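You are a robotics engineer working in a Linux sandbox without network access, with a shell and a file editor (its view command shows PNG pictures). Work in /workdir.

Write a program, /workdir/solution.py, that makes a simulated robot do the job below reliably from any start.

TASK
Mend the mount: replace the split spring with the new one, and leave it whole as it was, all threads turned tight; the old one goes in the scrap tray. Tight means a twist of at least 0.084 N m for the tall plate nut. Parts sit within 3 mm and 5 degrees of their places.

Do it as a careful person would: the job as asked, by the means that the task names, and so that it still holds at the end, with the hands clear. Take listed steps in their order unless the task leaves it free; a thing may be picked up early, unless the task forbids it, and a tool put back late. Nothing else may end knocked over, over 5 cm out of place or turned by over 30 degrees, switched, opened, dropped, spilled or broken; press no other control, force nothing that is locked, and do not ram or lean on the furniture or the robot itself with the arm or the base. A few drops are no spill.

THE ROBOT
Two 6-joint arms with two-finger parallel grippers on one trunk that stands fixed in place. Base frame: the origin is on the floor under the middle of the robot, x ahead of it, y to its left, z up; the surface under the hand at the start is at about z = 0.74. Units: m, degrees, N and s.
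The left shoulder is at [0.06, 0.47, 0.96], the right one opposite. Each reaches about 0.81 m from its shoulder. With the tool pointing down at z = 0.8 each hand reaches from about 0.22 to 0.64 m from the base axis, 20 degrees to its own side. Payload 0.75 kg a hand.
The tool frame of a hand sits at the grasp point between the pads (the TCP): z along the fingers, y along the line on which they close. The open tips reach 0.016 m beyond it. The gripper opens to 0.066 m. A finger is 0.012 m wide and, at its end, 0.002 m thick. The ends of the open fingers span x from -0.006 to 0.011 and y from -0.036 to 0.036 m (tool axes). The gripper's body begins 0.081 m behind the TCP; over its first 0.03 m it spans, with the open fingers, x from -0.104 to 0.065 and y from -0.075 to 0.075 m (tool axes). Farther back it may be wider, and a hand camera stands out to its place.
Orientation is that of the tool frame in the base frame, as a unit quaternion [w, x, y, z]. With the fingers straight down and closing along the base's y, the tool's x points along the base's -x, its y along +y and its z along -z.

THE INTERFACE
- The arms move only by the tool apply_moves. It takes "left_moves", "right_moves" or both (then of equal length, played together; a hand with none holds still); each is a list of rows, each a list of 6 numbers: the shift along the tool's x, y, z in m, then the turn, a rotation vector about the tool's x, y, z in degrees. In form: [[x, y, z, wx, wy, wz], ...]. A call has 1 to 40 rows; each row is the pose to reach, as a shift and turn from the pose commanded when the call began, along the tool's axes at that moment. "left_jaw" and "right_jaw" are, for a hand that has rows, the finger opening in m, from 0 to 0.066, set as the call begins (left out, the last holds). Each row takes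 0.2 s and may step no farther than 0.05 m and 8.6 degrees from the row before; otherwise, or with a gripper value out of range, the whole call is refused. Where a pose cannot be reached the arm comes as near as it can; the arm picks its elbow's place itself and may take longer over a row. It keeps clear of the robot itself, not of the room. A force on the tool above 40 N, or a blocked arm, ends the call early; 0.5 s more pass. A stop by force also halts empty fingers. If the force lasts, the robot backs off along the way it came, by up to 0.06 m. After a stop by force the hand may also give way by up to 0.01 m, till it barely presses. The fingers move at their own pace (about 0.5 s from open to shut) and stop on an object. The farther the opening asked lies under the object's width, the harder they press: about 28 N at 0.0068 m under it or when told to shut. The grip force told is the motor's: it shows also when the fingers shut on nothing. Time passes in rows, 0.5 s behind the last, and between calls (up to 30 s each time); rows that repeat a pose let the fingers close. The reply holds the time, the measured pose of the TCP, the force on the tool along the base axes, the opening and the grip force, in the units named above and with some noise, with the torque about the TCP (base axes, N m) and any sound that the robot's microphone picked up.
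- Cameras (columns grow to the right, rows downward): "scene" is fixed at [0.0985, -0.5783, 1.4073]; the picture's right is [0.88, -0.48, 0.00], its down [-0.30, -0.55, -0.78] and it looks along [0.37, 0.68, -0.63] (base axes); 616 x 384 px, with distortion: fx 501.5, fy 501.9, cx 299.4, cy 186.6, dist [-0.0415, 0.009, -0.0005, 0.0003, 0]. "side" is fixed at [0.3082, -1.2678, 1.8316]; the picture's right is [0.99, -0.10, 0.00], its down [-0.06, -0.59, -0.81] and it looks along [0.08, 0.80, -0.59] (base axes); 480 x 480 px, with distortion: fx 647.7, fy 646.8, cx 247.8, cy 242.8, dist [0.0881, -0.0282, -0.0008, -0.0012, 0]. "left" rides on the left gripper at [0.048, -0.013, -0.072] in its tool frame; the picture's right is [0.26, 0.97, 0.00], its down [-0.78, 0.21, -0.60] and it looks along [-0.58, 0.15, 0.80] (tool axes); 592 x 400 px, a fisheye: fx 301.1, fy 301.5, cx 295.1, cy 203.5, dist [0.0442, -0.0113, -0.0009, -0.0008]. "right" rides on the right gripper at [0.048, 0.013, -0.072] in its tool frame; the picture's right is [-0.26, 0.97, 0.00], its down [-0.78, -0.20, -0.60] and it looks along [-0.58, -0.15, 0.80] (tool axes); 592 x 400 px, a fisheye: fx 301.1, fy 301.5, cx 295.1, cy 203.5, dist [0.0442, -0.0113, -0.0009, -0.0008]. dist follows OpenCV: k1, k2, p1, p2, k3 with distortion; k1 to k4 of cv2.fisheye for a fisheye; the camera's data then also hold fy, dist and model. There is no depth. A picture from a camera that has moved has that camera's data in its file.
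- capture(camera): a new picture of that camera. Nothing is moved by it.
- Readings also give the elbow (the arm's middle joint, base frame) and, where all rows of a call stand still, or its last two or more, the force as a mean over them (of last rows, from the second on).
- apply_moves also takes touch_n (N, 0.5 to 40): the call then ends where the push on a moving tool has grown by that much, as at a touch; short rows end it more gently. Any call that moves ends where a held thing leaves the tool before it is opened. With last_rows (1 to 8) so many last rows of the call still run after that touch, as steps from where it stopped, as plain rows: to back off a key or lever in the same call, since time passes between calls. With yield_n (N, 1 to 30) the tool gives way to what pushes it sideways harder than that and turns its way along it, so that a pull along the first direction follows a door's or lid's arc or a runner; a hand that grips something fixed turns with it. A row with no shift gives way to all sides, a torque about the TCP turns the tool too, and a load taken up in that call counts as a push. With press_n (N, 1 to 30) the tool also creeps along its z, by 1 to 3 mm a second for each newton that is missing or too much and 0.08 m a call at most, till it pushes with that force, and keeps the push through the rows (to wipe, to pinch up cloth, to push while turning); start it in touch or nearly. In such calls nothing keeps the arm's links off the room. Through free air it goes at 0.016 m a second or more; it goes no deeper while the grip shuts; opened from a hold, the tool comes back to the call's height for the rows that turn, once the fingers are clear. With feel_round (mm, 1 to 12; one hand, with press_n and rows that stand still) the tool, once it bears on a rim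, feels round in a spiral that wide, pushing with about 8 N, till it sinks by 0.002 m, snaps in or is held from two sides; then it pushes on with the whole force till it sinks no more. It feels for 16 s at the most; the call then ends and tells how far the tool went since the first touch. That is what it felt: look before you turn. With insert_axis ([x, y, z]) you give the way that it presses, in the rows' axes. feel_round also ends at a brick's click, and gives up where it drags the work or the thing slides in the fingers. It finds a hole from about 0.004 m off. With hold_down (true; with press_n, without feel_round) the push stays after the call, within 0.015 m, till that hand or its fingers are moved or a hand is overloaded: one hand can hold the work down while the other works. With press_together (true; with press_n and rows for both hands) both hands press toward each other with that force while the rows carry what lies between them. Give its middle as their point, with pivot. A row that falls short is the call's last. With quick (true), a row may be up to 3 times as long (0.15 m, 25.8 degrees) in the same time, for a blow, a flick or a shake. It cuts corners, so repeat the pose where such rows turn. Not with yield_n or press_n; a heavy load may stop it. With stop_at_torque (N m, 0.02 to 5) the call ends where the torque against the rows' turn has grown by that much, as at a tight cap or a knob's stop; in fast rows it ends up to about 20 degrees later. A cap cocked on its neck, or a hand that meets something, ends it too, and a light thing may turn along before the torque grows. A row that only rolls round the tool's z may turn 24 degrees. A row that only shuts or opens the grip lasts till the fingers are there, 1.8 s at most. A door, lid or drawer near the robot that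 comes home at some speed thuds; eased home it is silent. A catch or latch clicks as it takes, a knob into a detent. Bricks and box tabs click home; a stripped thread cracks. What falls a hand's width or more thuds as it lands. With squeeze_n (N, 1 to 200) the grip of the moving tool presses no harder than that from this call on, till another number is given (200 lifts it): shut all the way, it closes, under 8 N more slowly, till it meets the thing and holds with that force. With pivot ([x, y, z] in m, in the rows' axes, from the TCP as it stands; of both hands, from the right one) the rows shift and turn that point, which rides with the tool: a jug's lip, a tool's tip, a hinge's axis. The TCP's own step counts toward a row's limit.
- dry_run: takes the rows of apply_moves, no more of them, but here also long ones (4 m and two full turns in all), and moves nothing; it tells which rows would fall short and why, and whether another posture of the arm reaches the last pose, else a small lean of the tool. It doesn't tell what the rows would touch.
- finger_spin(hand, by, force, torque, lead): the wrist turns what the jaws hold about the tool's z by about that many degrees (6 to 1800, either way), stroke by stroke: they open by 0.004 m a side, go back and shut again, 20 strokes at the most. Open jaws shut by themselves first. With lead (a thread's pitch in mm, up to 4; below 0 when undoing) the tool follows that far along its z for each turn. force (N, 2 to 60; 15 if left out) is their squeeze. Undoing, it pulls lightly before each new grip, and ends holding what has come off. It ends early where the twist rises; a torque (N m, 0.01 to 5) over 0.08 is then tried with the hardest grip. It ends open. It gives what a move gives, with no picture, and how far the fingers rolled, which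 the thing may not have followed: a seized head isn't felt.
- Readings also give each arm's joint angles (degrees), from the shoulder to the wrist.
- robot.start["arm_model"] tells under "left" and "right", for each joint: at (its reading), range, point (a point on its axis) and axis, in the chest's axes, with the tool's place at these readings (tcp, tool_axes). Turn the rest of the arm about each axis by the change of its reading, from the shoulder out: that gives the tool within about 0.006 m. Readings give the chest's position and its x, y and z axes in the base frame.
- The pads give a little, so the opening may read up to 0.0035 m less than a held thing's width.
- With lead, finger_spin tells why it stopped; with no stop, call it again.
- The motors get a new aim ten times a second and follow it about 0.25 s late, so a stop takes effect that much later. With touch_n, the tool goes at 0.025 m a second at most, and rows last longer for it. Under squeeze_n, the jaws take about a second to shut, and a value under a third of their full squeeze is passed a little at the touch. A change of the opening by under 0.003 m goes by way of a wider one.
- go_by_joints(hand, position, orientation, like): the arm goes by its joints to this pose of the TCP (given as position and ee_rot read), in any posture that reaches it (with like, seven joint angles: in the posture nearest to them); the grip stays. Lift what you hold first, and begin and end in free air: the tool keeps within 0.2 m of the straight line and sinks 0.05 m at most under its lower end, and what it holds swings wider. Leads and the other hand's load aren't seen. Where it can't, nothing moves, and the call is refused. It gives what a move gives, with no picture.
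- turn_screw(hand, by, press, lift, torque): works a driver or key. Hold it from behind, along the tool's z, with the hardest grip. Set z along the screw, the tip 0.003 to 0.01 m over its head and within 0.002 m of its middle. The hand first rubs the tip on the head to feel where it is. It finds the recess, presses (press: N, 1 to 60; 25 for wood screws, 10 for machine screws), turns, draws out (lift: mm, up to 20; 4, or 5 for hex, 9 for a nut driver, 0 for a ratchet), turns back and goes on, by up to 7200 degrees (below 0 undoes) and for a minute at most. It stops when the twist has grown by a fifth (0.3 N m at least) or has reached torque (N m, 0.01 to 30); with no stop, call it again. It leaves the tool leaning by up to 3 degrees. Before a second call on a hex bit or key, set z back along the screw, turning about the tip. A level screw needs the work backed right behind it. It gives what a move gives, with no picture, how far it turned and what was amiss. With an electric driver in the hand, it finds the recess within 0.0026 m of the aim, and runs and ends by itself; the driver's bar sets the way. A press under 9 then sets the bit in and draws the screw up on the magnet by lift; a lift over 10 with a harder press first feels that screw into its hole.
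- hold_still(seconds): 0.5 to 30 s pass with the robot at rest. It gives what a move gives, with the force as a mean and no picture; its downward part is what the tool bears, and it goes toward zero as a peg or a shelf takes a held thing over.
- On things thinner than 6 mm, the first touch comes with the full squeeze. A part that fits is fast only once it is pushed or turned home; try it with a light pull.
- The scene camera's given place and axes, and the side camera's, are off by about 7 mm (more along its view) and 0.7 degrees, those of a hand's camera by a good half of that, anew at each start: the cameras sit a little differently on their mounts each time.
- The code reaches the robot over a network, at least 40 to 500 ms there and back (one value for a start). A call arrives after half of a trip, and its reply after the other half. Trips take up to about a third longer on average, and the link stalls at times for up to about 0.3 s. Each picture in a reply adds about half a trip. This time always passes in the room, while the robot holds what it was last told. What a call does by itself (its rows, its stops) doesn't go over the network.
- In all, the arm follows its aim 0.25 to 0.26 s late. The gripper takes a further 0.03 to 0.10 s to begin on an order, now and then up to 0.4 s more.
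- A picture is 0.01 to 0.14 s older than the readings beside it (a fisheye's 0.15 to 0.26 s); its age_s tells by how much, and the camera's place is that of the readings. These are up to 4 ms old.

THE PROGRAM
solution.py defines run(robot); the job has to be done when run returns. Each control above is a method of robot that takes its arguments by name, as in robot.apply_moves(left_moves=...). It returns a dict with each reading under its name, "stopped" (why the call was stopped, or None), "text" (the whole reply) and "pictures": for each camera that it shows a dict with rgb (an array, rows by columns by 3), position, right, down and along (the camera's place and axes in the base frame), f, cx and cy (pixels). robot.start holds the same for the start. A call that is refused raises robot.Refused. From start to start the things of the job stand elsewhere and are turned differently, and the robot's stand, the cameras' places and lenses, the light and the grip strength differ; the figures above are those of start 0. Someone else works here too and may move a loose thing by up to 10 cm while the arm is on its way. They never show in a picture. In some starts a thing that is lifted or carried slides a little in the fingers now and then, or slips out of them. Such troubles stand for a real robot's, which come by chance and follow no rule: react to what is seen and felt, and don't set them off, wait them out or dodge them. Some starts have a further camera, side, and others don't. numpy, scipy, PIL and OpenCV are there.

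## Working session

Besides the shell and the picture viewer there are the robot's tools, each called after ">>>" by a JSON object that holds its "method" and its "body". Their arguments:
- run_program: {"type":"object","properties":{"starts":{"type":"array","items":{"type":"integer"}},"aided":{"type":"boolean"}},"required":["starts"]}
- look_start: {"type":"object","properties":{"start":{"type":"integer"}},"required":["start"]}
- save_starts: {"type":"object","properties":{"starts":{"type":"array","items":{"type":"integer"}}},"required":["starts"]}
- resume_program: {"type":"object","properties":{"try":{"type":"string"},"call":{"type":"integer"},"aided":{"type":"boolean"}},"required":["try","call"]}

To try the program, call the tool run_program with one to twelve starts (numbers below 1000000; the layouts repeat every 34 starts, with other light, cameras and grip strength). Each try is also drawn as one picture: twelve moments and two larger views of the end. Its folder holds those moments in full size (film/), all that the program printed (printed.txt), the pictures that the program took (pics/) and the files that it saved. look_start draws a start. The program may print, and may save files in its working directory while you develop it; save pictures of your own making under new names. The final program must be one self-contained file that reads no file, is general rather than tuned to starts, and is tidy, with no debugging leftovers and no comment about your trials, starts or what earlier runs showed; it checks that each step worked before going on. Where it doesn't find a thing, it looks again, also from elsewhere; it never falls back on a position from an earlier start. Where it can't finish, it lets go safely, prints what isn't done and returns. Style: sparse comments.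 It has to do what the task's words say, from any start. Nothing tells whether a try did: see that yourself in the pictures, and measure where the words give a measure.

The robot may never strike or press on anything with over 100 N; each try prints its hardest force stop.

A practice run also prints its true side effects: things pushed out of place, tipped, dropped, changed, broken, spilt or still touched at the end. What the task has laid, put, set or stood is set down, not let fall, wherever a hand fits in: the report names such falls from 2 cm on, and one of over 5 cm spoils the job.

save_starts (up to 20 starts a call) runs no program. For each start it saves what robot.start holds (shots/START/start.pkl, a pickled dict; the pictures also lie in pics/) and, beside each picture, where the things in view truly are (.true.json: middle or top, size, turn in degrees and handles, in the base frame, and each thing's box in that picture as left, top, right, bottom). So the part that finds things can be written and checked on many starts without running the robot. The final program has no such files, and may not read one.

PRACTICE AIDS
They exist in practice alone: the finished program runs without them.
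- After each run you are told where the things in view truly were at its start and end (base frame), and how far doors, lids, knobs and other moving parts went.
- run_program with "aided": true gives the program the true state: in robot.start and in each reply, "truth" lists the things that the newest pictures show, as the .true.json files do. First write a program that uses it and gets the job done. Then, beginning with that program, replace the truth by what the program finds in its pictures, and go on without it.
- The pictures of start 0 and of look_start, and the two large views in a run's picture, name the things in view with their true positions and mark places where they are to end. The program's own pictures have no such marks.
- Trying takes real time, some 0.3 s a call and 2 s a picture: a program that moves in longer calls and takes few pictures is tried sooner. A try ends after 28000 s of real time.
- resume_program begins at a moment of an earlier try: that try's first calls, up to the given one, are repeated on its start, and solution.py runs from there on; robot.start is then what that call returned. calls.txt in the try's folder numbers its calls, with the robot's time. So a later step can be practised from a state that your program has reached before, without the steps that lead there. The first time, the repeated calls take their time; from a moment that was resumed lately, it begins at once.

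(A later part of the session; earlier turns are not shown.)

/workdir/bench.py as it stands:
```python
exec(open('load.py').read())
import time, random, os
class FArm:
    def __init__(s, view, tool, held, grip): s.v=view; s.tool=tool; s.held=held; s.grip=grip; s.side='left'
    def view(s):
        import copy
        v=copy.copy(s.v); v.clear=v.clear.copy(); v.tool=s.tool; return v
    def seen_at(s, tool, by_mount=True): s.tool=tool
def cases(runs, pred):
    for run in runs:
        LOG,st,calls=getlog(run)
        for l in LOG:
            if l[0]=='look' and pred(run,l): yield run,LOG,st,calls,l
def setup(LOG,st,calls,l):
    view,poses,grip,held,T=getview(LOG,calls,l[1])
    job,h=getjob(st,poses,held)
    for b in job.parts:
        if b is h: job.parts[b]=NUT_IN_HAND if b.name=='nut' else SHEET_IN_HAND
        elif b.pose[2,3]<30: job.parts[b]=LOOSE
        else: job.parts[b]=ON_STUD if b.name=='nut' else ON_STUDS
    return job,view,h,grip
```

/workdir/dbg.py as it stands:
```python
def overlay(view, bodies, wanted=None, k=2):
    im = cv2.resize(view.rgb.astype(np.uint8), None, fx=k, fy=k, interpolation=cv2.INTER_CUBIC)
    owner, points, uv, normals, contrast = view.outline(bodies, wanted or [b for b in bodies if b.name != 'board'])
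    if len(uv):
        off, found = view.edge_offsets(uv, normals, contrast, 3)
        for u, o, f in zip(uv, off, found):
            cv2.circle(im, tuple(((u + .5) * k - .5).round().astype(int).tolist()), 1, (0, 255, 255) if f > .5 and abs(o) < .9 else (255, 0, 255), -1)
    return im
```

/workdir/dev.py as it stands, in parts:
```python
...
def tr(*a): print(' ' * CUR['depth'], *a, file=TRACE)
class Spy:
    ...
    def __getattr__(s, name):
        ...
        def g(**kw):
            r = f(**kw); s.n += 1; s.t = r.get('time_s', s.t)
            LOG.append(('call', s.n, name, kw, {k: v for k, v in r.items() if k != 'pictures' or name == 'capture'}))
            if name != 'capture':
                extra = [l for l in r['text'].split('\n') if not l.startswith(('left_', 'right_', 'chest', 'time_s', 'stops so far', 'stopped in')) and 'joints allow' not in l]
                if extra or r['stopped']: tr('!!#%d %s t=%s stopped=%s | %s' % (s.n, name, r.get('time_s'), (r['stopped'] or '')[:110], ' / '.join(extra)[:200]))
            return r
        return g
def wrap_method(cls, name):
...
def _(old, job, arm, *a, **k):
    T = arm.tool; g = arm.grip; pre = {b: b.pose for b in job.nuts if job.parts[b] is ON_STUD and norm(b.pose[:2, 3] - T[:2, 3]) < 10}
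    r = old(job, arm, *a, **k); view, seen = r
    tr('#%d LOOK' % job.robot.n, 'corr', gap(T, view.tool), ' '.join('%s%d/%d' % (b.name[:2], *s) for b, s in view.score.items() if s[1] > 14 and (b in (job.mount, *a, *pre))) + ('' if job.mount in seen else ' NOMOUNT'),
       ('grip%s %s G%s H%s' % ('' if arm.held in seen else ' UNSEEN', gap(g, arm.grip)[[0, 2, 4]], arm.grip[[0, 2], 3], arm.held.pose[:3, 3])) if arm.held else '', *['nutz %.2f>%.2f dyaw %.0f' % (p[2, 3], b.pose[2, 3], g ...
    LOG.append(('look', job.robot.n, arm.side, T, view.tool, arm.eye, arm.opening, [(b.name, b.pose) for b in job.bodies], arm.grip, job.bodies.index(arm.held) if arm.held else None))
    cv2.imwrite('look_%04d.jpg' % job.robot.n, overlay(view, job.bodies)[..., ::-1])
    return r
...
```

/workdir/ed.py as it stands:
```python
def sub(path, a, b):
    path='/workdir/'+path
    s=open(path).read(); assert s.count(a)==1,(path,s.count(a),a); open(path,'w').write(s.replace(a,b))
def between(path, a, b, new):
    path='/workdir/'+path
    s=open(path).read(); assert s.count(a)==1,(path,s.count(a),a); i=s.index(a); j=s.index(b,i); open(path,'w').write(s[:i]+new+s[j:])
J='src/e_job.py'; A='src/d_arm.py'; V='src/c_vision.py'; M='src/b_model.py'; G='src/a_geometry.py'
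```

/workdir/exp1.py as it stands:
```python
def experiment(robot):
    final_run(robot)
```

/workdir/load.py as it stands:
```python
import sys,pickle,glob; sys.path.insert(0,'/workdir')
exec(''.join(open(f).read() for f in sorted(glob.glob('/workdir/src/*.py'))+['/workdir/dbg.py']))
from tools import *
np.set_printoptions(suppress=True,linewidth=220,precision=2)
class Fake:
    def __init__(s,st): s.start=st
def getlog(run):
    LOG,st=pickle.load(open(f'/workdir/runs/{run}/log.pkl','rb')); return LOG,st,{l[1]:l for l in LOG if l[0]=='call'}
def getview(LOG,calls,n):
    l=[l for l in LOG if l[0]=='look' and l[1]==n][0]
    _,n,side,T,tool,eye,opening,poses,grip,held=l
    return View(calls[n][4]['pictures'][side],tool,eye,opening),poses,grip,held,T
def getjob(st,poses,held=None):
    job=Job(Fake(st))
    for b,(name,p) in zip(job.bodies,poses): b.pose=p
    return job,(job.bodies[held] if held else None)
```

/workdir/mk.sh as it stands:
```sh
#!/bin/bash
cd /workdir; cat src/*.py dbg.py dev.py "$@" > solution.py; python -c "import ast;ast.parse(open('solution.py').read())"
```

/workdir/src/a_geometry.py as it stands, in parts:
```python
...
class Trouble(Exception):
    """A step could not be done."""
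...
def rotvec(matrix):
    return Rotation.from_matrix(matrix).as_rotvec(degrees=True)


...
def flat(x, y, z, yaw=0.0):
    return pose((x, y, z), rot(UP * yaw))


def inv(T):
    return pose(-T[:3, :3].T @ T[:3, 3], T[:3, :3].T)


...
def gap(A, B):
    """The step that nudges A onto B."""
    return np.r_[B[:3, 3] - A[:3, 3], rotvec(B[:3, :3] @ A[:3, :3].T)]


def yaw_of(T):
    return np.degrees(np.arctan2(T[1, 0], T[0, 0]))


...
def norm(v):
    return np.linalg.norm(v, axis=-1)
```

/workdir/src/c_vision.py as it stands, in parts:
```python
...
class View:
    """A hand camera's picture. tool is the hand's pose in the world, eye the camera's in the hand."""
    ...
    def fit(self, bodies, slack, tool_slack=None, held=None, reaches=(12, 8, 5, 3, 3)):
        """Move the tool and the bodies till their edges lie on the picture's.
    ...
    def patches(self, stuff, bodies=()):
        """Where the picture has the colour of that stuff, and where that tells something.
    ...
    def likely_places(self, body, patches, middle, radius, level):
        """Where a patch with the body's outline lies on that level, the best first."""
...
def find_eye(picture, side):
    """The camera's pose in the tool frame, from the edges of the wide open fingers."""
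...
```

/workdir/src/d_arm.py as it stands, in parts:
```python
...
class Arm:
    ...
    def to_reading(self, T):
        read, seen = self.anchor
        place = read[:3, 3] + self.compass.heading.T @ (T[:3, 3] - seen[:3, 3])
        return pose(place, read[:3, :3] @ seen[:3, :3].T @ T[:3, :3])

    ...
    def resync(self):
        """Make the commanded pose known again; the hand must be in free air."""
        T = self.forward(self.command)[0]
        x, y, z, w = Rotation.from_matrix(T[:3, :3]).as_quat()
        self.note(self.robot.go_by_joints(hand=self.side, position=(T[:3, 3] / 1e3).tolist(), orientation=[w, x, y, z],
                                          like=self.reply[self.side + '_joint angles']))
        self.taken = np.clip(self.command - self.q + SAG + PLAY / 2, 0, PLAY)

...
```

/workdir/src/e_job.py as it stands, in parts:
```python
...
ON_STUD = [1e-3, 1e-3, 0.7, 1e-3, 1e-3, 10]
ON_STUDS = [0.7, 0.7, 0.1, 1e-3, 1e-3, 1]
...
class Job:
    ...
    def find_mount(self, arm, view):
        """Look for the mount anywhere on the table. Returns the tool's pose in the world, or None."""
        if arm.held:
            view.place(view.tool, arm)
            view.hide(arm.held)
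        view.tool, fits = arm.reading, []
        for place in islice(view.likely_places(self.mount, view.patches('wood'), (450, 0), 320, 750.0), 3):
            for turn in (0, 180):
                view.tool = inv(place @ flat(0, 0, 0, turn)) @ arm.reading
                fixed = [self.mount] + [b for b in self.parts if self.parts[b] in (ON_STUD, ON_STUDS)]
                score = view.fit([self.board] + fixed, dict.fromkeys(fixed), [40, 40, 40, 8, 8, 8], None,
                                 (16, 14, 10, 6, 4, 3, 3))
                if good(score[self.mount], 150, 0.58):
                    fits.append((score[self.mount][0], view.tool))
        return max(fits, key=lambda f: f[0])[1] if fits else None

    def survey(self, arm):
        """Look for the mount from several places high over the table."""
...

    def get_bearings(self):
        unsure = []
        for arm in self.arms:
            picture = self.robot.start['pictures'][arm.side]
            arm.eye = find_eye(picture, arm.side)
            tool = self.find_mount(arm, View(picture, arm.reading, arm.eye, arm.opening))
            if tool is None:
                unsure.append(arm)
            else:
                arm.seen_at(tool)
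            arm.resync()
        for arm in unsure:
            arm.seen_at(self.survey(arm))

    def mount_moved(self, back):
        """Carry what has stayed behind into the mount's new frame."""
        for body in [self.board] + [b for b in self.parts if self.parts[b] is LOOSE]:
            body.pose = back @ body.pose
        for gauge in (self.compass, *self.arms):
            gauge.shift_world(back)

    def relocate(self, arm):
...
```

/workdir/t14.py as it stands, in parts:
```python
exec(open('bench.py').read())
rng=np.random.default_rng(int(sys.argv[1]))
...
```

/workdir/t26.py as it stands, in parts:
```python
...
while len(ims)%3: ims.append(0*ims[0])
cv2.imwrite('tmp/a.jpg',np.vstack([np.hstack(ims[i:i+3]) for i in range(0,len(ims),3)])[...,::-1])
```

```bash
cd /workdir && grep -n -A70 "^ *#257 " runs/015_start20/trace.txt | sed -E 's/  +/ /g' | cut -c1-170; cat > t27.py <<'EOF'
exec(open('bench.py').read())
LOG,st,calls=getlog('015_start8')
job=Job(Fake(st)); ims=[]
for arm in job.arms:
    pic=st['pictures'][arm.side]; arm.eye=find_eye(pic,arm.side)
    view=View(pic,arm.reading,arm.eye,arm.opening)
    view.tool=arm.reading
    for place in islice(view.likely_places(job.mount, view.patches('wood'), (450, 0), 320, 750.0), 3):
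        for turn in (0,180):
            view.tool = inv(place @ flat(0, 0, 0, turn)) @ arm.reading
            fixed = [job.mount] + [b for b in job.parts if job.parts[b] in (ON_STUD, ON_STUDS)]
            score = view.fit([job.board] + fixed, dict.fromkeys(fixed), [40, 40, 40, 8, 8, 8], None, (16, 14, 10, 6, 4, 3, 3))
            print(arm.side,place[:3,3],yaw_of(place),turn,score[job.mount],(arm.reading@inv(view.tool))[:3,3],rotvec((arm.reading@inv(view.tool))[:3,:3]))
            ims.append(overlay(view,job.bodies,None,1))
while len(ims)%4: ims.append(0*ims[0])
cv2.imwrite('tmp/a.jpg',cv2.resize(np.vstack([np.hstack(ims[i:i+4]) for i in range(0,len(ims),4)])[...,::-1],None,fx=.8,fy=.8))
EOF
python t27.py
```

```text
322: #257 move l H[-0.3 46.1 84.1] y0.9 q6 128 lag -0.1 o23.0/20 Fz-7 T-0.02
323- > search (plate[-0. 46. 0.]) t=558
324- #259 move l t[-30.7 82.6 147.7] y133.0 q6 -4 lag -0.6 o65.9/0 Fz-2 T0.04
325- #260 LOOK corr [ 0.6 -0.7 -0.4 -0.2 -0.2 0.1] mo336/450 
326- > identify (<<run_path>.View object at 0x7, plate[-0. 46. 0.], 140) t=563
327- < identify True
328- > put_aside (plate[-0. 46. 52.]) t=563
329- > pick (plate[-0. 46. 52.], [-135. 200. 0.], [<<run_path>.Arm object at 0x7) t=563
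330- > plan (plate[-0. 46. 52.], [-135. 200. 0.], [<<run_path>.Arm object at 0x7) t=563
331- < plan (left, [-3. 0. 17.])
332- > reach_for (left, plate[-0. 46. 52.], [-3. 0. 17.]) t=563
333- #261 move l t[-6.1 45.8 97.6] y0.4 q6 129 lag 0.1 o65.9/0 Fz0 T0.00
334- #262 LOOK corr [-0.4 0.6 0. 0.1 0.3 -0.2] mo198/273 pl37/37 
335- #263 move l t[-0.7 45.8 77.7] y-0.5 q6 129 lag -0.1 o34.2/0 Fz3 T0.07
336- #264 LOOK corr [-0.2 0.1 0.3 0.1 -0. 0.2] mo179/274 pl37/37 
337- #265 move l t[-2.3 45.8 66.2] y-0.0 q6 129 lag -0.1 o34.2/0 Fz4 T-0.08
338- #266 move l t[-2.9 47.7 52.9] y-0.1 q6 129 lag -0.1 o34.2/0 Fz3 T-0.02
339- #267 move l t[-2.6 47. 51.9] y-0.1 q6 129 lag -0.6 o33.3/0 Fz6 T0.00
340- #268 move l t[-2.3 46. 51.7] y-0.2 q6 129 lag -0.3 o32.2/0 Fz12 T-0.01
341- #269 relax l t[-2.3 46.4 52.2] y-0.2 q6 129 lag -0.2 o33.4/0 Fz4 T0.03
342- < reach_for True
343- #270 jaws l t[-2.3 45.9 52.3] y-0.2 q6 129 lag -0.1 o23.2/20 Fz3 T0.04
344- < pick left
345- > lift (left) t=599
346- #271 move l H[-0.7 46.5 55. ] y-0.3 q6 129 lag -0.2 o23.2/20 Fz-8 T-0.04
347- #272 move l H[-0.3 45.9 64.2] y-0.1 q6 129 lag -0.5 o23.2/20 Fz-6 T0.05
348- #273 move l H[ 0.1 45.6 74.9] y-0.1 q6 129 lag -0.3 o23.2/20 Fz-5 T0.03
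349- #274 move l H[ 0.8 46.5 85.3] y-0.4 q6 129 lag -0.3 o23.2/20 Fz-7 T0.09
350- #275 move l H[ 0.5 46.8 101.3] y-0.5 q6 129 lag -0.3 o23.2/21 Fz-7 T-0.02
351- > set_down (left, [-135. 200. 0.]) t=605
352- #276 move l H[-131.5 196. 108.3] y90.2 q6 40 lag -0.8 o23.2/20 Fz-2 T-0.04
353- #277 LOOK corr [-2.6 -0.2 0.2 -0.2 -0.5 0.3] mo123/173 grip [ 0. -0.6 0.1] G[ 2.5 15.8] H[-134.1 195.8 109.1]
354- #278 move l H[-136.9 201.9 11.7] y90.3 q6 42 lag -0.0 o23.2/20 Fz3 T-0.09
355- #279 LOOK corr [ 0. -0. 0. -0. -0. 0.] mo46/46 NOMOUNT grip [-0.3 0.2 0.3] G[ 2.2 16. ] H[-136.9 201.6 11.5]
356- #280 move l H[-135.4 199.9 1.8] y89.8 q6 43 lag -0.3 o23.2/19 Fz3 T-0.04
357- #281 move l H[-134.6 200.3 0.2] y90.3 q6 42 lag -0.2 o23.2/20 Fz12 T0.10
358- #282 relax l H[-134.3 200.4 0.4] y90.3 q6 42 lag 0.2 o23.2/20 Fz-6 T0.05
359- #283 jaws l t[-134.1 197.8 0.5] y90.1 q6 43 lag -0.6 o34.1/0 Fz-4 T-0.06
360- #284 move l t[-131.5 195.5 33.8] y90.1 q6 43 lag -0.8 o34.1/0 Fz-7 T0.05
361- #285 LOOK corr [ 1.2 1.7 0.4 0.1 0.4 -0.1] mo97/140 pl108/112 
362- > scrap (split spring[ 1. -1. 46.]) t=621
363- > fetch (split spring[ 1. -1. 46.], [-24. 247. 4.]) t=621
364- > pick (split spring[ 1. -1. 46.], [-24. 247. 4.]) t=621
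365- > plan (split spring[ 1. -1. 46.], [-24. 247. 4.], (left, right)) t=621
366- < plan (left, [-3. 0. 15.])
367- > reach_for (left, split spring[ 1. -1. 46.], [-3. 0. 15.]) t=621
368- #286 move l t[-131. 198.2 101.2] y90.0 q6 42 lag -0.9 o34.1/0 Fz-6 T0.08
369- #287 move l t[-1.1 -0.7 93.5] y90.3 q6 35 lag -0.4 o65.9/0 Fz0 T0.01
370- #288 LOOK corr [ 0.1 -1.5 -1.3 0.1 -0. -0. ] mo181/217 sp113/115 
371- #289 move l t[ 2.2 -6.3 70.7] y90.1 q6 35 lag 0.2 o65.9/0 Fz4 T-0.03
372- #290 LOOK corr [ 0.8 -0.6 0.6 0. -0.1 0.1] mo165/196 sp103/103 
373- #291 move l t[ 1.3 -3.9 57.3] y90.2 q6 36 lag 0.2 o65.9/0 Fz4 T-0.04
374- #292 move l t[-0.1 -4.3 44.5] y89.6 q6 36 lag -0.4 o65.9/0 Fz3 T0.00
375- < reach_for True
376- #293 jaws l t[-0.3 -3.6 43.6] y89.7 q6 36 lag -0.2 o57.3/20 Fz7 T0.00
377- < pick left
378- > lift (left) t=635
379- #294 move l H[-1. 0.4 52.9] y89.7 q6 36 lag -0.2 o57.3/20 Fz-8 T-0.04
380- #295 move l H[-0.9 0.1 62.3] y89.9 q6 36 lag -0.4 o57.3/20 Fz-7 T-0.02
381- #296 move l H[-0.9 -1.6 72.4] y89.9 q6 36 lag -0.2 o57.3/20 Fz-6 T0.03
382- #297 move l H[ -1.2 -0.8 104.6] y89.9 q6 36 lag -0.2 o57.3/20 Fz-7 T0.02
383- < fetch left
384- #298 move l H[-19.3 245.1 110.2] y90.4 q6 60 lag 0.3 o57.3/21 Fz-2 T-0.04
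385- #299 LOOK corr [ 0.1 -1.1 0.7 -0.8 0.6 -0.2] mo310/429 tr24/24 grip [-0.7 -0.6 0.4] G[ 2.1 13.5] H[-19.3 243.1 111.4]
386- > set_down (left, [-23. 245. 4.]) t=643
387- #300 move l H[-24.7 246.4 101.8] y89.3 q6 61 lag -0.5 o57.3/20 Fz4 T0.05
388- #301 LOOK corr [ 0.4 0.5 0.2 -0.2 0.3 0.1] mo296/455 grip [ 0.3 -0.1 -0.1] G[ 2.4 13.4] H[-24.4 247.1 102.1]
389- #302 move l H[-22.4 245.6 18.7] y90.2 q6 59 lag 0.1 o57.3/20 Fz2 T0.08
390- #303 LOOK corr [-0.6 1.7 -0.4 0.4 -0.2 0. ] mo137/185 grip [ 0.1 -0. -0.1] G[ 2.5 13.4] H[-23. 247.4 18.3]
391- #304 move l H[-25.9 245.9 6.8] y89.4 q6 61 lag -0.3 o57.3/20 Fz11 T-0.01
392- #305 relax l H[-25.6 245.9 7.1] y89.4 q6 60 lag 0.1 o57.3/20 Fz-2 T0.07
left [455.   32.5 750. ] 0.0 0 (330, 392) [455.92  24.74 750.32] [ 1.4  -1.58 -0.6 ]
left [455.   32.5 750. ] 0.0 180 (200, 354) [455.7   24.74 750.59] [ -2.45  -2.3  179.29]
left [748.33  41.67 750.  ] 148.0 0 (56, 511) [740.89  48.49 749.55] [  2.9    6.26 143.67]
left [748.33  41.67 750.  ] 148.0 180 (43, 511) [762.37  49.4  733.37] [ -2.3    5.59 -30.04]
left [418.33 160.83 750.  ] 28.0 0 (27, 515) [419.18 160.12 745.24] [ 1.01 -6.64 28.21]
left [418.33 160.83 750.  ] 28.0 180 (37, 511) [415.62 156.28 747.65] [   7.94   -2.45 -150.76]
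right [363.33  23.33 750.  ] 8.0 0 (71, 265) [343.58  24.17 766.31] [ 3.77 16.34  3.49]
right [363.33  23.33 750.  ] 8.0 180 (63, 269) [352.26  26.58 756.09] [ -13.41    5.44 -174.67]
right [766.67 -31.67 750.  ] 12.0 0 (65, 250) [770.75 -36.14 752.07] [ 1.71  3.28 10.66]
right [766.67 -31.67 750.  ] 12.0 180 (186, 289) [759.52 -26.12 764.02] [  -6.02    0.35 -177.43]
right [409.17 151.67 750.  ] 19.999999999999996 0 (31, 210) [390.08 142.2  764.52] [ 2.06 -8.2  28.68]
right [409.17 151.67 750.  ] 19.999999999999996 180 (23, 273) [399.46 157.51 748.73] [   7.3     4.47 -147.55]
```

View /workdir/tmp/a.jpg

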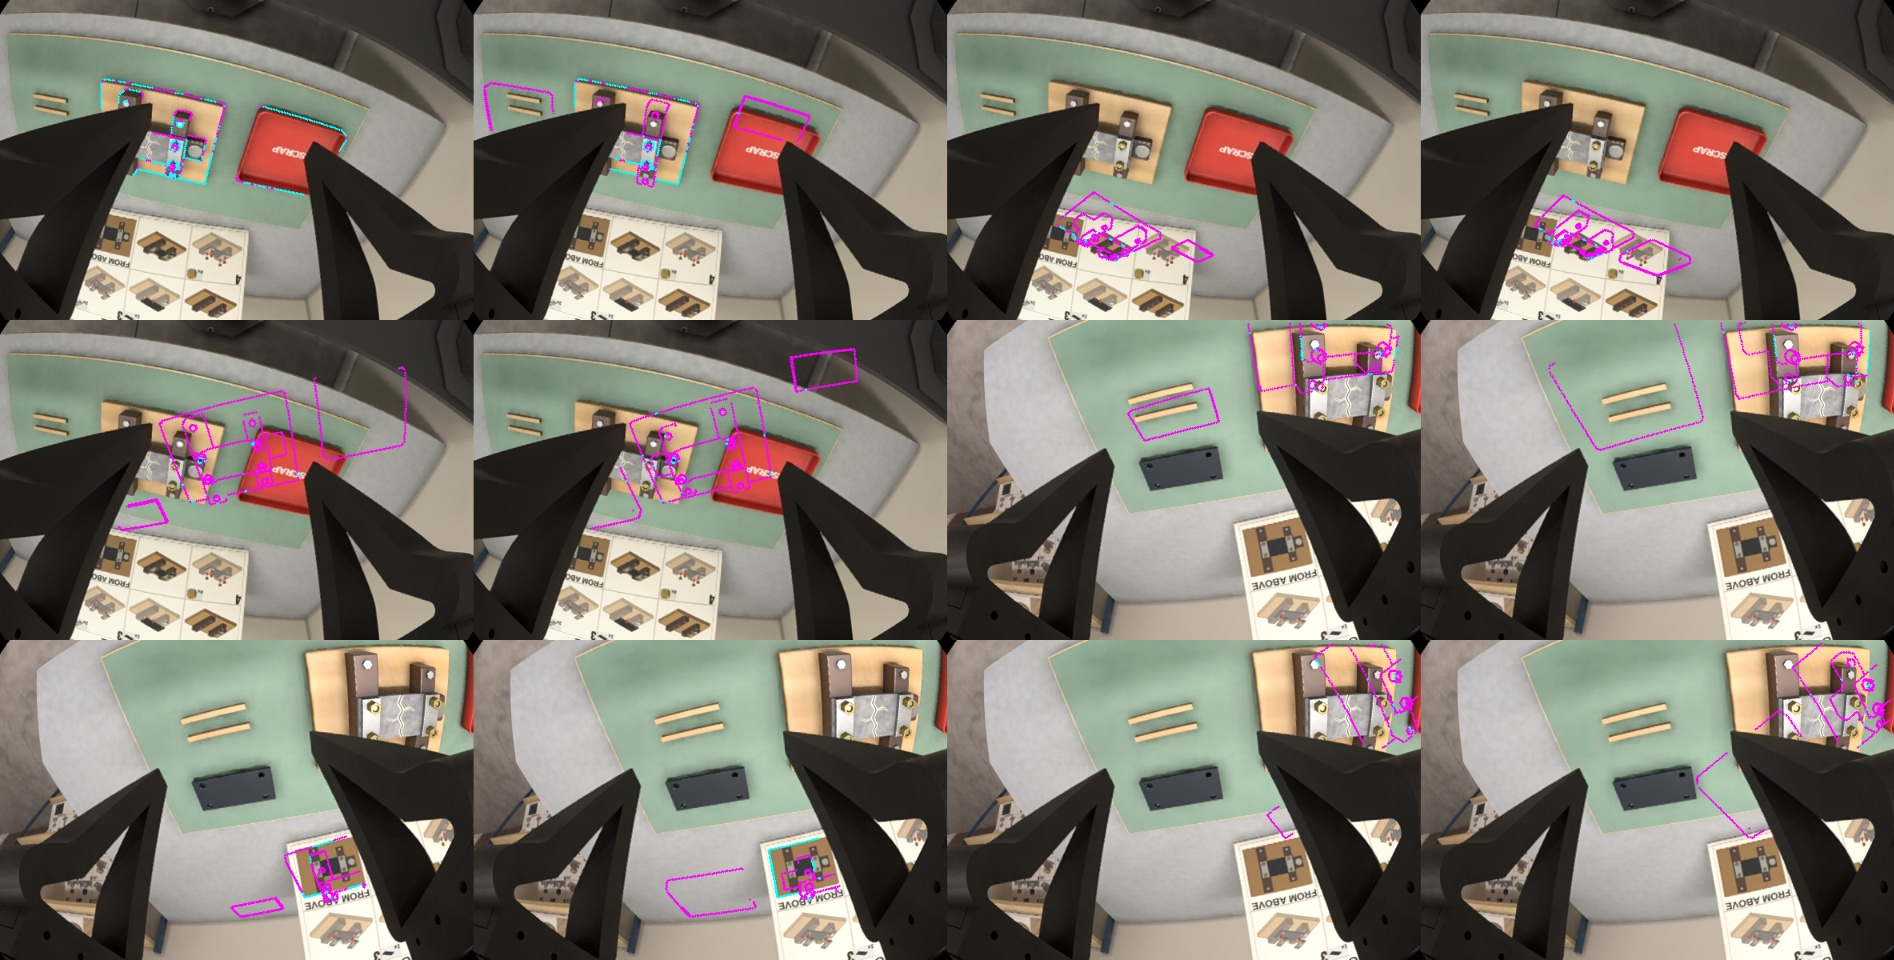

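```bash
cd /workdir && cat > e6.py <<'EOF'
from ed import *
sub(J, "view.patches('wood'), (450, 0), 320, 750.0)", "view.patches('wood'), (400, 0), 250, 750.0)")
sub(J, "Look for the mount anywhere on the table.", "Look for the mount anywhere within reach.")
between(J, "    def get_bearings(", "    def mount_moved(", '''    def get_bearings(self):
        """Tie both arms to the mount; they must agree on where it stands."""
        unsure = []
        for arm in self.arms:
            picture = self.robot.start['pictures'][arm.side]
            arm.eye = find_eye(picture, arm.side)
            tool = self.find_mount(arm, View(picture, arm.reading, arm.eye, arm.opening))
            if tool is None:
                unsure.append(arm)
            else:
                arm.seen_at(tool)
            arm.resync()
        for _ in range(3):
            for arm in unsure:
                arm.seen_at(self.survey(arm))
            if norm(gap(*(arm.to_reading(np.eye(4)) for arm in self.arms))) < 70:
                return
            unsure, self.compass.pairs = self.arms, []
        raise Trouble('the two hands see the mount in different places')

''')
EOF
python e6.py && cat > t28.py <<'EOF'
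exec(open('bench.py').read())
import json
for s in range(int(sys.argv[1]),34,2):
    st=pickle.load(open(f'shots/{s}/start.pkl','rb'))
    job=Job(Fake(st)); out=[]
    for arm in job.arms:
        pic=st['pictures'][arm.side]; arm.eye=find_eye(pic,arm.side)
        tool=job.find_mount(arm,View(pic,arm.reading,arm.eye,arm.opening))
        if tool is not None: arm.seen_at(tool)
        out.append(None if tool is None else (arm.reading@inv(tool))[:3,3].round())
    print(s,out,'' if any(o is None for o in out) else round(norm(gap(*(arm.to_reading(np.eye(4)) for arm in job.arms)))),flush=True)
EOF
(python t28.py 0 > tmp/a.txt 2>&1 & python t28.py 1 > tmp/b.txt 2>&1; wait; cat tmp/a.txt tmp/b.txt | sort -n | sed 's/array//g')
```

```text
0 [([478.,  43., 753.]), ([455.,  30., 760.])] 10
1 [([460.,  33., 744.]), ([462.,  29., 763.])] 8
2 [([392.,  74., 750.]), ([381.,  82., 758.])] 6
3 [([427.,  15., 745.]), ([445.,  18., 750.])] 6
4 [([468.,  10., 761.]), ([441.,  18., 749.])] 9
5 [([428.,  32., 740.]), ([452.,  17., 751.])] 11
6 [([456.,  18., 752.]), ([439.,  25., 750.])] 7
7 [([422.,  56., 749.]), ([434.,  78., 754.])] 6
8 [([456.,  25., 750.]), None] 
9 [([449.,  15., 755.]), ([440.,  19., 750.])] 1
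10 [([459.,  30., 753.]), ([436.,   9., 743.])] 6
11 [([434.,  10., 750.]), ([441.,  30., 754.])] 5
12 [([468.,  50., 746.]), ([452.,  10., 743.])] 7
13 [([426.,  60., 752.]), ([449.,  64., 751.])] 4
14 [([409.,  31., 747.]), ([398.,  14., 747.])] 8
15 [([443.,  36., 739.]), None] 
16 [([466.,  43., 748.]), ([438.,   1., 741.])] 11
17 [([440.,  28., 745.]), ([477.,  -5., 748.])] 7
18 [([399.,  30., 747.]), ([377.,  31., 754.])] 6
19 [([399.,  17., 750.]), ([408.,   9., 755.])] 8
20 [([417.,  62., 751.]), ([385.,  58., 749.])] 13
21 [([428.,  11., 753.]), ([441.,  29., 755.])] 5
22 [([453.,  10., 755.]), ([443.,  12., 748.])] 6
23 [([385.,  54., 757.]), None] 
24 [([452.,  14., 753.]), ([432.,  17., 747.])] 7
25 [([466., 132., 747.]), ([456., 120., 750.])] 7
26 [([384.,  69., 750.]), ([386.,  60., 746.])] 10
27 [([398.,  68., 750.]), ([397.,  64., 749.])] 2
28 [([444.,  29., 745.]), ([449.,  14., 745.])] 7
29 [([464.,  37., 746.]), ([459.,   8., 747.])] 9
30 [([430.,  14., 746.]), ([452.,  29., 754.])] 7
31 [([464.,  84., 749.]), ([470.,  75., 757.])] 14
32 [None, None] 
33 [([412., 121., 748.]), ([393., 139., 755.])] 11
```

```bash
cd /workdir && python - <<'EOF'
s=open('dev.py').read()
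a=s.index("    tr('#%d LOOK'"); b=s.index("    return r\ndef short")
body=s[a:b]
s=s[:a]+"    try:\n"+''.join('    '+l+'\n' for l in body.splitlines())+"    except Exception: tr(traceback.format_exc())\n"+s[b:]
open('dev.py','w').write(s)
EOF
./mk.sh exp1.py && cp src/*.py old/src015/ && python -m pyflakes solution.py 2>/dev/null | head
```

```text
(no output)
```

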